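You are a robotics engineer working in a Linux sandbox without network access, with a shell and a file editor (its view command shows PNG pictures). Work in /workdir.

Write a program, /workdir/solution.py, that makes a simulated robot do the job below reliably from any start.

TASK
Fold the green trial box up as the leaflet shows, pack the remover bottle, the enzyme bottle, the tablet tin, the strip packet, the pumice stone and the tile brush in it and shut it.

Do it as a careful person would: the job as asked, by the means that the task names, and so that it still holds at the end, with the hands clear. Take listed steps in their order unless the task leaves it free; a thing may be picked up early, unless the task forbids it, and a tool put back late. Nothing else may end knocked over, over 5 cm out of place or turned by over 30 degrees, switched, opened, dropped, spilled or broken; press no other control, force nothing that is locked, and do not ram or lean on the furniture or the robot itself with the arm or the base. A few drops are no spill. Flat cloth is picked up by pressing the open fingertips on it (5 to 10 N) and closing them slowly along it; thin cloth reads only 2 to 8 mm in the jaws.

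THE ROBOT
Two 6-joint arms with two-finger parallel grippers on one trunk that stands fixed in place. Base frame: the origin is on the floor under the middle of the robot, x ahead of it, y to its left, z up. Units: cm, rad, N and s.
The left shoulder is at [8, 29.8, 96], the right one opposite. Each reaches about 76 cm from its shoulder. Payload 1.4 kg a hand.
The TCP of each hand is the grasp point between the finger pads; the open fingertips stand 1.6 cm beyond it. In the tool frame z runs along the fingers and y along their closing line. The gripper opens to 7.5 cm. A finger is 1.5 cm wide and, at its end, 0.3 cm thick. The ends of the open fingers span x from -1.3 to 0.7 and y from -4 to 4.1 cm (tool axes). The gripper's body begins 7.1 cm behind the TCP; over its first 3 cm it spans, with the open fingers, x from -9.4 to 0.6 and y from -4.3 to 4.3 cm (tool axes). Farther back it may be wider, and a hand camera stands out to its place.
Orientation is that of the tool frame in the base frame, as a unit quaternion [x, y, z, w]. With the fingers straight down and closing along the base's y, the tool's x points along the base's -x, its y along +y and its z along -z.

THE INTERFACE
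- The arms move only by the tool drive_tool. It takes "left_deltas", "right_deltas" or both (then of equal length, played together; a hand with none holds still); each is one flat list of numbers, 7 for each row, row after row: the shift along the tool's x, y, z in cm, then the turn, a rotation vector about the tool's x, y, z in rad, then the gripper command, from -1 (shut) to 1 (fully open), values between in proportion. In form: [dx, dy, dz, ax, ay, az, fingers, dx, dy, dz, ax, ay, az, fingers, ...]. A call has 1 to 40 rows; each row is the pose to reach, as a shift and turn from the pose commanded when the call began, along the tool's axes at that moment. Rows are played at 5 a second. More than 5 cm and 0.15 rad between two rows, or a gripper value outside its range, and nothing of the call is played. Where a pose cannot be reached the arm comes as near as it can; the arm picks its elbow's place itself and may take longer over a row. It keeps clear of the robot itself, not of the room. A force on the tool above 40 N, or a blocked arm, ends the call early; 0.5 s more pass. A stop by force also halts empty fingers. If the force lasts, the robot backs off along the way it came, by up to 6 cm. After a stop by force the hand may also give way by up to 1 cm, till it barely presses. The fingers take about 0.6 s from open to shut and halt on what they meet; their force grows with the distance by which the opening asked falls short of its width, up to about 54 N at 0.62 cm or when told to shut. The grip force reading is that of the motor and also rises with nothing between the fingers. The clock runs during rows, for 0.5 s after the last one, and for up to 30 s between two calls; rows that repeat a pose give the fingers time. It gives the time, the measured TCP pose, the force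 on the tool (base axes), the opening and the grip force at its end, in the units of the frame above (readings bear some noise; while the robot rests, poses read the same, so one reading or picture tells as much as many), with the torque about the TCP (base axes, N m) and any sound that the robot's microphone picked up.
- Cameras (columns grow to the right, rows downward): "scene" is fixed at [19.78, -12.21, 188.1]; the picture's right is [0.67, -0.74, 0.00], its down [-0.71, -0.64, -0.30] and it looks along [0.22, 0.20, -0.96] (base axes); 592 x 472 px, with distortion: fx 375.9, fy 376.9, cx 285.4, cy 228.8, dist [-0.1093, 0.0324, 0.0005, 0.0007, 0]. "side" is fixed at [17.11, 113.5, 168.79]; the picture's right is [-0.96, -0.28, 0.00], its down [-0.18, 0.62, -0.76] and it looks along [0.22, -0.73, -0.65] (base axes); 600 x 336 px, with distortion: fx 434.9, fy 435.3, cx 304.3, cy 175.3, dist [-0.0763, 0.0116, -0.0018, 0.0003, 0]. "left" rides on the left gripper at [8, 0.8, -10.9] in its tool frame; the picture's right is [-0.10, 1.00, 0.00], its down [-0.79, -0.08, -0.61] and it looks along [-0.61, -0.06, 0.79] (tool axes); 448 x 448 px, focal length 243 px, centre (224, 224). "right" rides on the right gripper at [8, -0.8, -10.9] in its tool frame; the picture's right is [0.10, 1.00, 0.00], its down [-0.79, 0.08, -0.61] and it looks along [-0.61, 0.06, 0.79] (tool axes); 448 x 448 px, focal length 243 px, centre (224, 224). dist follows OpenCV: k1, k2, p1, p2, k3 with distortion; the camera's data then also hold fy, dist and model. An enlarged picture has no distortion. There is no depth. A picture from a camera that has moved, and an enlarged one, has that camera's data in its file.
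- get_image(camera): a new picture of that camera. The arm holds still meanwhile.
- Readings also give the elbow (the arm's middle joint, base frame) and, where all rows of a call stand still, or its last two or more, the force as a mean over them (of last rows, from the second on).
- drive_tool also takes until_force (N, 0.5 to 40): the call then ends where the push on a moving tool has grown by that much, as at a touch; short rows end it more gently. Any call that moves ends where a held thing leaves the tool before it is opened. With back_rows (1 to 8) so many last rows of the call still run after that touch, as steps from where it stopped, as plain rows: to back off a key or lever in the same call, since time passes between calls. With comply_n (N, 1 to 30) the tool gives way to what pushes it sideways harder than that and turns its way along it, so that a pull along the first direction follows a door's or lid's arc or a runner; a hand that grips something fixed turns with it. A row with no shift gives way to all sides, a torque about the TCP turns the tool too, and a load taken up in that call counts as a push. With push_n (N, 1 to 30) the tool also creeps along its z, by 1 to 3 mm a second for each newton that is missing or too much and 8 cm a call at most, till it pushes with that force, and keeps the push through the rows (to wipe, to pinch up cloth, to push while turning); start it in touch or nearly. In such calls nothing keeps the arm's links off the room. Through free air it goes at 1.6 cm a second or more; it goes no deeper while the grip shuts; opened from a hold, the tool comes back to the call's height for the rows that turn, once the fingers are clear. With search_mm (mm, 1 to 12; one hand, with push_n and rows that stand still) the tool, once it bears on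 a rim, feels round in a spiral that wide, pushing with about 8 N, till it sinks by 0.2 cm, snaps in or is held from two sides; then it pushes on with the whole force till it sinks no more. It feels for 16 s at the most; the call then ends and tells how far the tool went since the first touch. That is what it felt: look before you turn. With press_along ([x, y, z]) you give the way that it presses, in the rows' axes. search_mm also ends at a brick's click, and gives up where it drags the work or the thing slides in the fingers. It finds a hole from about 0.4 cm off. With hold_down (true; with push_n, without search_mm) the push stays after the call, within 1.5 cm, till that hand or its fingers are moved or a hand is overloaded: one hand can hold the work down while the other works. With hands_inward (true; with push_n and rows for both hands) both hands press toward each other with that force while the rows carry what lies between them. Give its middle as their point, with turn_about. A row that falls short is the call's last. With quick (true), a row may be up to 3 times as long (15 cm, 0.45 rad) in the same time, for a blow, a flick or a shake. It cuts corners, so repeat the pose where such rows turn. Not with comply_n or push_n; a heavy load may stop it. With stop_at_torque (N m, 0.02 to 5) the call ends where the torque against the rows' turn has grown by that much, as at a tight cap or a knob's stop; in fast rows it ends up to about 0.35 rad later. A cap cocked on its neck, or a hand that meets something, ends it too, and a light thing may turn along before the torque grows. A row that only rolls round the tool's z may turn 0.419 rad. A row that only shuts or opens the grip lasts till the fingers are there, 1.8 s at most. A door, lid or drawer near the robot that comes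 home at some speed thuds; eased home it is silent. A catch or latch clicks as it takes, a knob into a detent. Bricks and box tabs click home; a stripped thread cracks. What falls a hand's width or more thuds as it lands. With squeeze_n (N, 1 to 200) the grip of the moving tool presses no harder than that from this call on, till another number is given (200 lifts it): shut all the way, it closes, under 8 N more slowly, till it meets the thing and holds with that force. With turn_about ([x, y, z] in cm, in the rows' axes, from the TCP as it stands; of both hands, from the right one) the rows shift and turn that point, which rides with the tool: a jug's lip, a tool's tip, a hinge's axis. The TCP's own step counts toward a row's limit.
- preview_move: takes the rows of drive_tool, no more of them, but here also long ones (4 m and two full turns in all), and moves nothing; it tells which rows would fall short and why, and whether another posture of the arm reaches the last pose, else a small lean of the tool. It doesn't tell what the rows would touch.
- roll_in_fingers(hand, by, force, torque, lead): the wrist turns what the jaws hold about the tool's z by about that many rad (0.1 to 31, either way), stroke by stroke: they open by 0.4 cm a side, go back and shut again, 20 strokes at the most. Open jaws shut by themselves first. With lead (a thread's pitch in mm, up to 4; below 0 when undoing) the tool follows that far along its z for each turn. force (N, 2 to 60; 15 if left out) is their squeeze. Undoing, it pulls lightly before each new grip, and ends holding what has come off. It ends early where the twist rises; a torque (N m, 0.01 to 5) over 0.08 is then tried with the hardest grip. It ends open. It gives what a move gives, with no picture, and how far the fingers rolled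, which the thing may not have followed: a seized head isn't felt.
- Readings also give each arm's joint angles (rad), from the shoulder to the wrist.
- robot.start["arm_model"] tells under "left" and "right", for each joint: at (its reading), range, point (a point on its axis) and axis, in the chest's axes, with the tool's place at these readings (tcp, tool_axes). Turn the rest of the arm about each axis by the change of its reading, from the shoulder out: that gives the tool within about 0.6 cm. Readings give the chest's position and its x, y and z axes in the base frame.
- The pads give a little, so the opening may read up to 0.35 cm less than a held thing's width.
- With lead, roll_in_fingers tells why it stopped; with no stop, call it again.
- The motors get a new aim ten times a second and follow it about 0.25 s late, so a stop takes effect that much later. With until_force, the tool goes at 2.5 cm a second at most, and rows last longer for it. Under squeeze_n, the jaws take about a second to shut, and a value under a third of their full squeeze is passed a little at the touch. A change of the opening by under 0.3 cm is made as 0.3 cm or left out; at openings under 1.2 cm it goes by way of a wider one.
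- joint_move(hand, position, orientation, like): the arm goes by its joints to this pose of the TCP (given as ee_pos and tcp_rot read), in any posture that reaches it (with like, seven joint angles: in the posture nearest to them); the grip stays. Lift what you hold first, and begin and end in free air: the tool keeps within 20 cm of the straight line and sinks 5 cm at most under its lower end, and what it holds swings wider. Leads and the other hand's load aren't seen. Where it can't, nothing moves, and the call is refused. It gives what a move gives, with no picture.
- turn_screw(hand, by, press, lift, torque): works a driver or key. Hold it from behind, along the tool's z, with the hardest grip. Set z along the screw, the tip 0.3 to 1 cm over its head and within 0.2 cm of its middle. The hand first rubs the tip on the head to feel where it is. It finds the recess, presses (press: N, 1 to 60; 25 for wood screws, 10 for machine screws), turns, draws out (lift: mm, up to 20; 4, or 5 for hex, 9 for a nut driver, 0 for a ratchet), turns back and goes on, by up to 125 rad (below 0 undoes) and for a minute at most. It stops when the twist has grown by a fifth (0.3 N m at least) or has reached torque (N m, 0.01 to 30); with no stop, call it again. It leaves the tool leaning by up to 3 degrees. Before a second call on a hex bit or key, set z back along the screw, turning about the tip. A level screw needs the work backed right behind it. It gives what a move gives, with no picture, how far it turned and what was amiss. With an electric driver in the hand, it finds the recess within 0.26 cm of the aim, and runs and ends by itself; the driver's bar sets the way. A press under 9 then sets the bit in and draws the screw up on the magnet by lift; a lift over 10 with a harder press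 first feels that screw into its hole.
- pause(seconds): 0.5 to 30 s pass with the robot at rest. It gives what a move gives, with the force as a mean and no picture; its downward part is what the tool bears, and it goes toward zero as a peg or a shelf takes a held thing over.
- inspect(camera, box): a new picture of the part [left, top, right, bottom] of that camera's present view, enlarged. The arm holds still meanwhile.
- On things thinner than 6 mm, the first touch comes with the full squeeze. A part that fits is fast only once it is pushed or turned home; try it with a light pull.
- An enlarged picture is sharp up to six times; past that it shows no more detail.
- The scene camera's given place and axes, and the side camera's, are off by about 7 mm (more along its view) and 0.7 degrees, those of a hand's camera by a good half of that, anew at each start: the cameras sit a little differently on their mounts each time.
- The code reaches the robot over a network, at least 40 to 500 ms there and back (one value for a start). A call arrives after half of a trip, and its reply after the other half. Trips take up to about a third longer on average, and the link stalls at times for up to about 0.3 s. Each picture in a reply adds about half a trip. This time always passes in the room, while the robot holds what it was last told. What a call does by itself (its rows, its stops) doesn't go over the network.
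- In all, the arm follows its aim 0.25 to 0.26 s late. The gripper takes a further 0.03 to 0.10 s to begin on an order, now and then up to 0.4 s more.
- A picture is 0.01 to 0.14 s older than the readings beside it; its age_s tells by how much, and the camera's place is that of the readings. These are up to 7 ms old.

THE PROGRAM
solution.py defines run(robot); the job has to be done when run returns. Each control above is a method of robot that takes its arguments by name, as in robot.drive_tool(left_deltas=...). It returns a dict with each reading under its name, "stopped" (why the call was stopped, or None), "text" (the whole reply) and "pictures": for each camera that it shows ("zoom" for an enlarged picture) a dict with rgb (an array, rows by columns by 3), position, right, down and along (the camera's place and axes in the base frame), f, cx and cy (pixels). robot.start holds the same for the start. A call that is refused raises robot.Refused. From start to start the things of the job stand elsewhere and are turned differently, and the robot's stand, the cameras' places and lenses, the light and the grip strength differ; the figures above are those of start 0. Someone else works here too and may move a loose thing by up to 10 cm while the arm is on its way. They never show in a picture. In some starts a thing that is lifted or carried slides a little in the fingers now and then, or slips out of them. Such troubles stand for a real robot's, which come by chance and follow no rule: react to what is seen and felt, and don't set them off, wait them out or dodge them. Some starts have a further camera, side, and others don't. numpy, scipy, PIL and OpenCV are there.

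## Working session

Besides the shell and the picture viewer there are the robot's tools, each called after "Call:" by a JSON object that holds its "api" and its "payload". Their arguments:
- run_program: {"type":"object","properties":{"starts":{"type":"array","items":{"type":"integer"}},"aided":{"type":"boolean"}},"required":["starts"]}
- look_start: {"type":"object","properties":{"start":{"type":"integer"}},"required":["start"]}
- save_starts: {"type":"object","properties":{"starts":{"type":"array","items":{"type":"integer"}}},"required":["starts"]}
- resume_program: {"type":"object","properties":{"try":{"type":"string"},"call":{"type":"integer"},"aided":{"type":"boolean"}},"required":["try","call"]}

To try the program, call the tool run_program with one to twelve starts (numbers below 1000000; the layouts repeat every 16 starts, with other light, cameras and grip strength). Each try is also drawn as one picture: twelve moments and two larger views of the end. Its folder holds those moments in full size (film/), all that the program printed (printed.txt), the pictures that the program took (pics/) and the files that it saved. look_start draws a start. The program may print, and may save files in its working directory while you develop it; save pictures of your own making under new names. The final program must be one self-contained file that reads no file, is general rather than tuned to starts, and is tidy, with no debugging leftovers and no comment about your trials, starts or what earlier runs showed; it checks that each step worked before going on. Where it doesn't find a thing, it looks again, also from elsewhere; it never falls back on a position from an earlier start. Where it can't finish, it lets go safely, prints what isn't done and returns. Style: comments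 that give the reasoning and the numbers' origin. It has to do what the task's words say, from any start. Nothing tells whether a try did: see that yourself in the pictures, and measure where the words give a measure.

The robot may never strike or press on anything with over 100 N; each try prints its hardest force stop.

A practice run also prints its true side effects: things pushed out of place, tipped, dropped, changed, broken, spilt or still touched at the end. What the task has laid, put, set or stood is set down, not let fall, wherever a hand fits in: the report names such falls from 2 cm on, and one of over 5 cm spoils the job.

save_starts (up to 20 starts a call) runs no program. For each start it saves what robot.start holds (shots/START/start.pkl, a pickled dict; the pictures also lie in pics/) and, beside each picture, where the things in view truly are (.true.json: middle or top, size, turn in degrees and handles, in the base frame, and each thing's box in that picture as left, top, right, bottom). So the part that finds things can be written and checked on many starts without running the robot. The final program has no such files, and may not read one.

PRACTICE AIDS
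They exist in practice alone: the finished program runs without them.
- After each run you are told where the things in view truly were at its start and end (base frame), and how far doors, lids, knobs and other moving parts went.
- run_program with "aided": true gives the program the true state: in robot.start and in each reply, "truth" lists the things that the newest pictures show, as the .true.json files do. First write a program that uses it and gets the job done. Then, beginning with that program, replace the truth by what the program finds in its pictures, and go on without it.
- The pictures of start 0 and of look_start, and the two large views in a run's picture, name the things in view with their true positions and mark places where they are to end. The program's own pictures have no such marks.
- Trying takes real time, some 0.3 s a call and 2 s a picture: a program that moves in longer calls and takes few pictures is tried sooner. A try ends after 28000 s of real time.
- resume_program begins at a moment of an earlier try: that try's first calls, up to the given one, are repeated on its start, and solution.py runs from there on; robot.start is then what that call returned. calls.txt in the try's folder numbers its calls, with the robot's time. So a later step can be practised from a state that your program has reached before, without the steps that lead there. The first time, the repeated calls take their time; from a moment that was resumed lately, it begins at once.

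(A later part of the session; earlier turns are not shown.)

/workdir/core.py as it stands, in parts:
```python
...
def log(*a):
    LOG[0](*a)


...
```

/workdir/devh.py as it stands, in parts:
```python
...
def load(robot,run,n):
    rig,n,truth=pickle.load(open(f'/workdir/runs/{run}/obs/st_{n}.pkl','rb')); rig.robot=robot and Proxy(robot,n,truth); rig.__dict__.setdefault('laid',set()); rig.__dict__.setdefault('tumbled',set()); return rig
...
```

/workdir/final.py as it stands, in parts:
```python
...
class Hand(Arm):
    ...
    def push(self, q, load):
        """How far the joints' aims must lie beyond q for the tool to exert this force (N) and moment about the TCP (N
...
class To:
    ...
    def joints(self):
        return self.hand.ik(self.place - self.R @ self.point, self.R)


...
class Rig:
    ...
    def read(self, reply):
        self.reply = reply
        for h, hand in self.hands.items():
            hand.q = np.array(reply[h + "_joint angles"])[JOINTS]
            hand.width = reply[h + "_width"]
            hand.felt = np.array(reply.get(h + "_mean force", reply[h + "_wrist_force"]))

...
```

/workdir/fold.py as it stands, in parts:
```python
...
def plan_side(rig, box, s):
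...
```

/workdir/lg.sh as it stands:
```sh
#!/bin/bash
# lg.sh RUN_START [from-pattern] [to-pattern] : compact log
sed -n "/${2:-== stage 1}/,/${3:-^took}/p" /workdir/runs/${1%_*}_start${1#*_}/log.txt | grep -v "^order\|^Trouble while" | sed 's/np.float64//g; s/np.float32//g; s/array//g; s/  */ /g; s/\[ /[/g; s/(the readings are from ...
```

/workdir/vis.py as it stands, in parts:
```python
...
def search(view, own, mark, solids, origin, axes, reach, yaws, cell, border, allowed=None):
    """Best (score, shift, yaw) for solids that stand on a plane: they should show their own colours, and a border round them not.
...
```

```bash
cd /workdir && W=150 ./lg.sh 069_124 "== stage 1" | grep -v "observe\|sweep\|^PLAN\| item \|took\| set \|grasp\|hold " | sed 's/err None TRUE//' | head -90
```

```text
STEP == stage 1 @63 t136 18:27
plan -1 [(([46.33, -8.86]), 30), (([38.31, 0.2 ]), 3), (([39.31, 0.2 ]), 3)]
STEP put the strip packet aside @63 t136 18:31
aside strip packet [36.78 33.52] [36.78 45. ]
 [74 t192] est [46.32 -8.86] 30.3 {}  
STEP fold the near side @74 t192 18:33
side left [-10.15 3.5 0. ] [0.21 0.74 -0.64] [0.23 -0.67 -0.71]
 [79 t209] est [46.33 -8.97] 30.2 {}  
 down [-0.06 0.42 -0.11] level 0.0
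 [84 t223] est [46.33 -8.98] 30.2 {'near': 8}  
 down [0.07 0.47 -0.01] level -0.11
 [89 t237] est [46.36 -8.92] 30.2 {'near': 55}  
 engaged 60 [-2.01 -0.15 3.47] [-1.68 -0.29 0.57]
 overbent 12 147 [-0.32 0.27 -0.11] [-9.45 0.61 15.36]
 [104 t269] est [46.4 -8.91] 30.3 {'near': 94, 'nBE': -39, 'nFE': -40}  
plan 1 [(([46.4 , -8.91]), 30), (([39.31, 0.2 ]), 3)]
STEP fold the far side @104 t269 18:39
side left [10.15 7. 0. ] [-0.21 0.74 -0.64] [-0.23 -0.67 -0.71]
 [110 t323] est [46.33 -8.86] 30.1 {}  
 down [-0.34 0.16 -0.35] level 0.0
 [115 t336] est [45.97 -8.9 ] 32.5 {'far': 4}  
 down [-0.14 0.12 0.03] level -0.35
 [120 t350] est [45.87 -8.87] 32.7 {'far': 54}  
 engaged 61 [2.14 -0.1 3.87] [2.89 0.6 -0.39]
STOP stopped in row 7 (left hand): the arm was blocked (hand on something outside) [] [('left', ([4.49, 5.29, 14.46]), (3.9), (12.7)), ('right', ([-7.
TROUBLE stopped in row 7 (left hand): the arm was blocked (hand on something outside)
realign [-3. -7. -36. 39. 30. 14.]
realign [1. -13. 2. -5. 3. 3.]
 [137 t385] est [45.82 -8.89] 33.4 {'far': 81, 'fBE': -7, 'fFE': -7}  
STEP move the blank @137 t385 18:47
 [140 t393] est [46.73 -8.41] 35.5 {}  
 gripped right [-10.15 6. 3.4 ] 0.21
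 carried [-0.02 0.04 -0.12]
 [146 t406] est [39.3 0.53] 3.2 {}  
STEP == stage 2 @146 t406 18:48
STEP fold the far back ear @146 t406 18:48
ear far back ear [-0.34 -0.94 0. ] [0. 0. -1.] [0, 0, 0]
 [151 t421] est [39.24 0.45] 3.0 {}  
 at [0.56 -0.01 0.32] [-2.18 1.63 0.54]
 [158 t443] est [39.29 0.5 ] 3.1 {'fBE': 83, 'far': 76}  
STEP fold the near back ear @158 t443 18:51
ear near back ear [0.36 0.79 -0.5 ] [-0.06 -0.51 -0.86] [(0.07), 0, 0]
 [161 t447] est [39.22 0.48] 3.1 {}  
 at [-0.54 0.37 -0.15] [-0.72 1.48 1.11]
 [168 t464] est [39.22 0.5 ] 3.1 {'nBE': 81, 'near': 86}  
STEP fold the far front ear @168 t464 18:52
ear far front ear [-0.34 0.94 0. ] [0. 0. -1.] [0, 0, 0]
 [174 t484] est [39.32 0.74] 3.2 {}  
 at [0.66 0.08 0.05] [-2.26 -1.92 0.63]
 [181 t505] est [39.33 0.75] 3.3 {'fFE': 86, 'far': 76}  
STEP fold the near front ear @181 t505 18:55
ear near front ear [0.36 -0.79 -0.5 ] [-0.06 0.51 -0.86] [(0.07), 0, 0]
 [184 t509] est [39.29 0.49] 3.1 {}  
 at [-0.74 -0.27 -0.32] [0.29 -1.22 0.78]
 [191 t526] est [39.21 0.53] 3.0 {'nFE': 84, 'near': 86}  
STEP == stage 3 @191 t526 18:56
STEP right the far side @191 t526 18:56
 [198 t548] est [39.3 0.48] 3.1 {}  
 nudged [-0.2 -0.57 -0.89]
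 [202 t555] est [39.59 0.5 ] 3.7 {}  
STEP right the near side @202 t555 18:57
 [209 t579] est [39.28 0.45] 3.1 {}  
 nudged [0.24 0.24 -0.13]
 [213 t586] est [39.32 0.45] 3.2 {}  
STEP fold the front @213 t586 18:59
front [2.5 -20.29 0. ] [-1. 0. -0.] [0. 0.71 -0.71]
 [216 t592] est [39.24 0.54] 3.0 {'front': 0}  
 down [-0.36 -0.02 -0.28] level 0.0
 under [-0.09 0.51 0.99] [1.52 -3.85 -0.83]
 up [-0.02 0.62 0.25]
 [224 t618] est [39.26 0.43] 3.1 {'front': 48}  
STEP == stage 4 @224 t618 19:00
STEP roll the inner wall over @224 t618 19:00
 [230 t631] est [39.34 0.47] 3.1 {}  
 shut [-0.02 -8.15 3.6 ] 2.17 [-1.06 -3.37 9.59] 0
 drag [0.17 -8.67 2.41] 1.68 [-0.48 0.05 12.01] 0
 pressed [-0.13 -8.58 5.71] [-0.01 -0.77 20.35] 0
 [239 t657] est [39.59 0.43] 3.7 {'front': 54}  
STEP roll the inner wall over @239 t657 19:03
 [242 t661] est [39.62 0.41] 3.6 {}  
 shut [-0.44 -10.59 2.01] 1.12 [-1.24 -3.38 2.54] 0
 drag [-0.36 -10.19 0.3 ] 1.5 [1.46 -0.01 7.39] 0
 pressed [-1.03 -9.33 1.57] [0.34 0.01 0.4 ] 0
 [251 t686] est [39.47 0.3 ] 3.3 {'front': 8}  
STEP roll the inner wall over @251 t686 19:05
realign [-15.46 -61.93 -21.08 116.29 8.63 8.81]
 [255 t692] est [39.6 0.49] 3.5 {}  
 shut [-0.32 -9.12 1.67] 1.23 [-2.35 -1.64 1.85] 0
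 drag [-0.23 -9.32 0.27] 1.5 [1.5 1.93 7.27] 0
 pressed [-0.58 -9.31 1.94] [0.24 0.1 0.62] 0
```

```bash
cd /workdir
cat > /tmp/t2.py <<'E'
import sys,os,glob; os.chdir('/tmp'); sys.path.insert(0,'/workdir')
from devh import *
from multiprocessing import Pool
def one(a):
    run,n,name,rest=a; rig=load(None,run,n); s=1 if name=='far' else -1
    c=plan_side(rig,rig.box,s)
    if c.result is None: return ''
    (f,arc),_=c.result; w=f.to(arc.at(148),12*arc.ray(238)); g=f.hand.push(w.joints(),w.force)
    ob=re.findall(r'overbent (\d+) (\d+)',rest); est=re.search(r"\{'%s': (\d+), '"%name,rest)
    return '%s %s give %.2f %s %s est %s'%(run[:3]+run[9:],name[0],np.abs(g[3:]).max(),' '.join(a+':'+b for a,b in ob),'BLOCKED' if 'blocked' in rest else '',est and est[1])
jobs=[]
for f in sorted(glob.glob('/workdir/runs/06[89]_start*/log.txt')):
    for m in re.finditer(r'STEP fold the (far|near) side @(\d+)(.*?)(?=STEP)',open(f).read(),re.S):
        if 'engaged' in m[3]: jobs.append((f.split('/')[3],int(m[2]),m[1],m[3]))
with Pool(2) as p: R=p.map(one,jobs)
R=sorted(filter(None,R),key=lambda r:r.split('give ')[1]); print(' | '.join(R))
E
python /tmp/t2.py; W=220 ./lg.sh 068_10 "== stage 4" "== stage 5" | grep "TRUE" | sed -n 2,3p; W=130 ./lg.sh 069_117 "== stage 8" | grep -v "observe"| sed 's/err None TRUE//'; grep "would meet" runs/069_start117/log.txt | cut -c1-330
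```

```text
069112 n give 0.07 12:144 15:155  est 96 | 069117 n give 0.08 12:143 15:147  est 95 | 0688 n give 0.11 12:143 15:147  est 94 | 06811 n give 0.11 12:144 15:149  est 93 | 069115 n give 0.11 12:145  est 92 | 069123 n give 0.11 12:145  est 92 | 0687 n give 0.11 12:146  est 95 | 069126 n give 0.11 12:147  est 94 | 069114 n give 0.12 12:144 15:149  est 93 | 0689 n give 0.12 12:144 15:152  est 95 | 06812 n give 0.12 12:144 15:153  est 96 | 069121 n give 0.12 12:145 15:152  est 96 | 0684 n give 0.12 12:147  est 94 | 069124 n give 0.12 12:147  est 94 | 069112 n give 0.13   est 4 | 069118 n give 0.13 12:140 15:146  est 96 | 06815 n give 0.13 12:142 15:147  est 96 | 069127 n give 0.13 12:143 15:147  est 93 | 0680 n give 0.13 12:144 15:146  est 93 | 06813 n give 0.13 12:145 15:151  est 96 | 0682 n give 0.13 12:146  est 93 | 069115 f give 0.13 12:148  est 87 | 069112 f give 0.13 12:150  est 96 | 0681 n give 0.14 12:143 15:151  est 95 | 0687 f give 0.15 12:149  est 95 | 069122 n give 0.16 12:142 15:145  est 91 | 06810 n give 0.16 12:145 15:149  est 94 | 06812 f give 0.17 12:142 15:152  est 93 | 069123 f give 0.17 12:144 15:154  est 91 | 06815 f give 0.17 12:144 BLOCKED est 96 | 069127 f give 0.17 12:146  est 88 | 069126 f give 0.17 12:148  est 95 | 069112 f give 0.18  BLOCKED est 79 | 069124 f give 0.18  BLOCKED est 81 | 069117 f give 0.18 12:144 15:152  est 95 | 06811 f give 0.18 12:145 15:153  est 96 | 06813 f give 0.18 12:147  est 94 | 0689 f give 0.18 12:148  est 89 | 0680 f give 0.18 12:148  est 91 | 0681 f give 0.18 12:149  est 87 | 069121 f give 0.18 12:149  est 87 | 06810 f give 0.19 12:148  est 92 | 0688 f give 0.19 12:149  est 85 | 069114 f give 0.19 12:149  est 87 | 0684 f give 0.19 12:150  est 89 | 069122 f give 0.19 12:150  est 94 | 0682 f give 0.19 12:151  est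 88 | 069118 f give 0.19 12:151  est 94
 [286 t657] est [37.37 0.94] 3.0 {'front': 87} err [-0.16 0.05 0.37] TRUE fBE=81 fFE=90 front=90 inner=99 nBE=83 nFE=90 top=80
 [290 t661] est [37.51 0.85] 3.3 {} err [-0.03 -0.04 0.69] TRUE far=90 fBE=81 front=90 inner=99 near=90 nBE=83 top=80
STEP == stage 8 @420 t1239 19:22
STEP shut the lid @420 t1239 19:22
PLAN lift the lid -0.3 1.4
PLAN tuck the flap in 0.0 2.4
 [424 t1251] est [39.56 -1.08] 9.4 {}  
 down [-1.69 0.75 2.59] [-0.36 -0.17 -0.16]
 backed [-0.22 -0.08 0.08] [-0.24 -0.01 -0.32]
 folded [-0. -0.2 -0.48] [-0.15 -0.23 -0.04] [3.07 -2.07 0.67] [-1.44 3.69 0.89]
 folded [0. -0.29 -0.09] [-0.09 -0.17 -0.04] [0.44 -3.36 0.73] [-1.47 3.76 1.17]
 entered [-0.11 -0.33 -0.6 ] [0.83 -2.67 1.27]
 free [0.09 0.46 -0.37] [-2.49 -0.71 0.73]
 pressed [0.16 0.47 0.97] [0.73 1.51 13.38]
 [442 t1322] est [39.49 -1.05] 10.0 {'lid': 93, 'back': 91}  
STEP == end @443 t1330 19:25
DONE
took 3789 s, cpu 164 calls,real,robot: {'drive_tool': [264.0, 2861.0, 1287.0], 'get_image': [106.0, 277.0, 0.0], 'inspect': [66.0,
STOP None ['right hand out of reach, approached as far as the arm can: row 11 (row 11: the arm would meet the other arm; short by 0.5 cm and 0.017 rad)'] [('left', array([ 6.4,  1.4, 25.6]), np.float64(4.5), np.float64(4.7)), ('right', array([-14.2,   1.6,  -0.1]), np.float64(4.5), np.float64(6.2))]
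STOP None ['right hand out of reach, approached as far as the arm can: row 1 (row 1: the arm would meet the other arm; short by 1.9 cm and 0.035 rad)'] [('left', array([ 6.5, -0.2, 24.5]), np.float64(4.1), np.float64(4.7)), ('right', array([-13.6,  -0.3,  -1.2]), np.float64(4.1), np.float64(5.9))]
```

```bash
cd /workdir && ls && wc -l core.py vis.py rig.py calib.py things.py fold.py lid.py pack.py job.py comments.txt
```

```text
__pycache__
an.py
bak068
body.py
build.py
cal.py
cal2.py
cal3.py
calib.py
comments.txt
core.py
dev.py
devh.py
dry.py
ed.py
final.py
fold.py
fr.py
geo.py
job.py
kin.py
lg.sh
lid.py
mont.py
ol.py
old
ov.py
pack.py
pics
rect.py
reg.py
regear.py
regitem.py
rig.py
runs
shots
show.sh
solution.py
st.py
start0
stub.py
things.py
top.py
tr.py
v
vis.py
   131 core.py
   260 vis.py
   514 rig.py
   240 calib.py
   108 things.py
   372 fold.py
   238 lid.py
   230 pack.py
   168 job.py
   367 comments.txt
  2628 total
```

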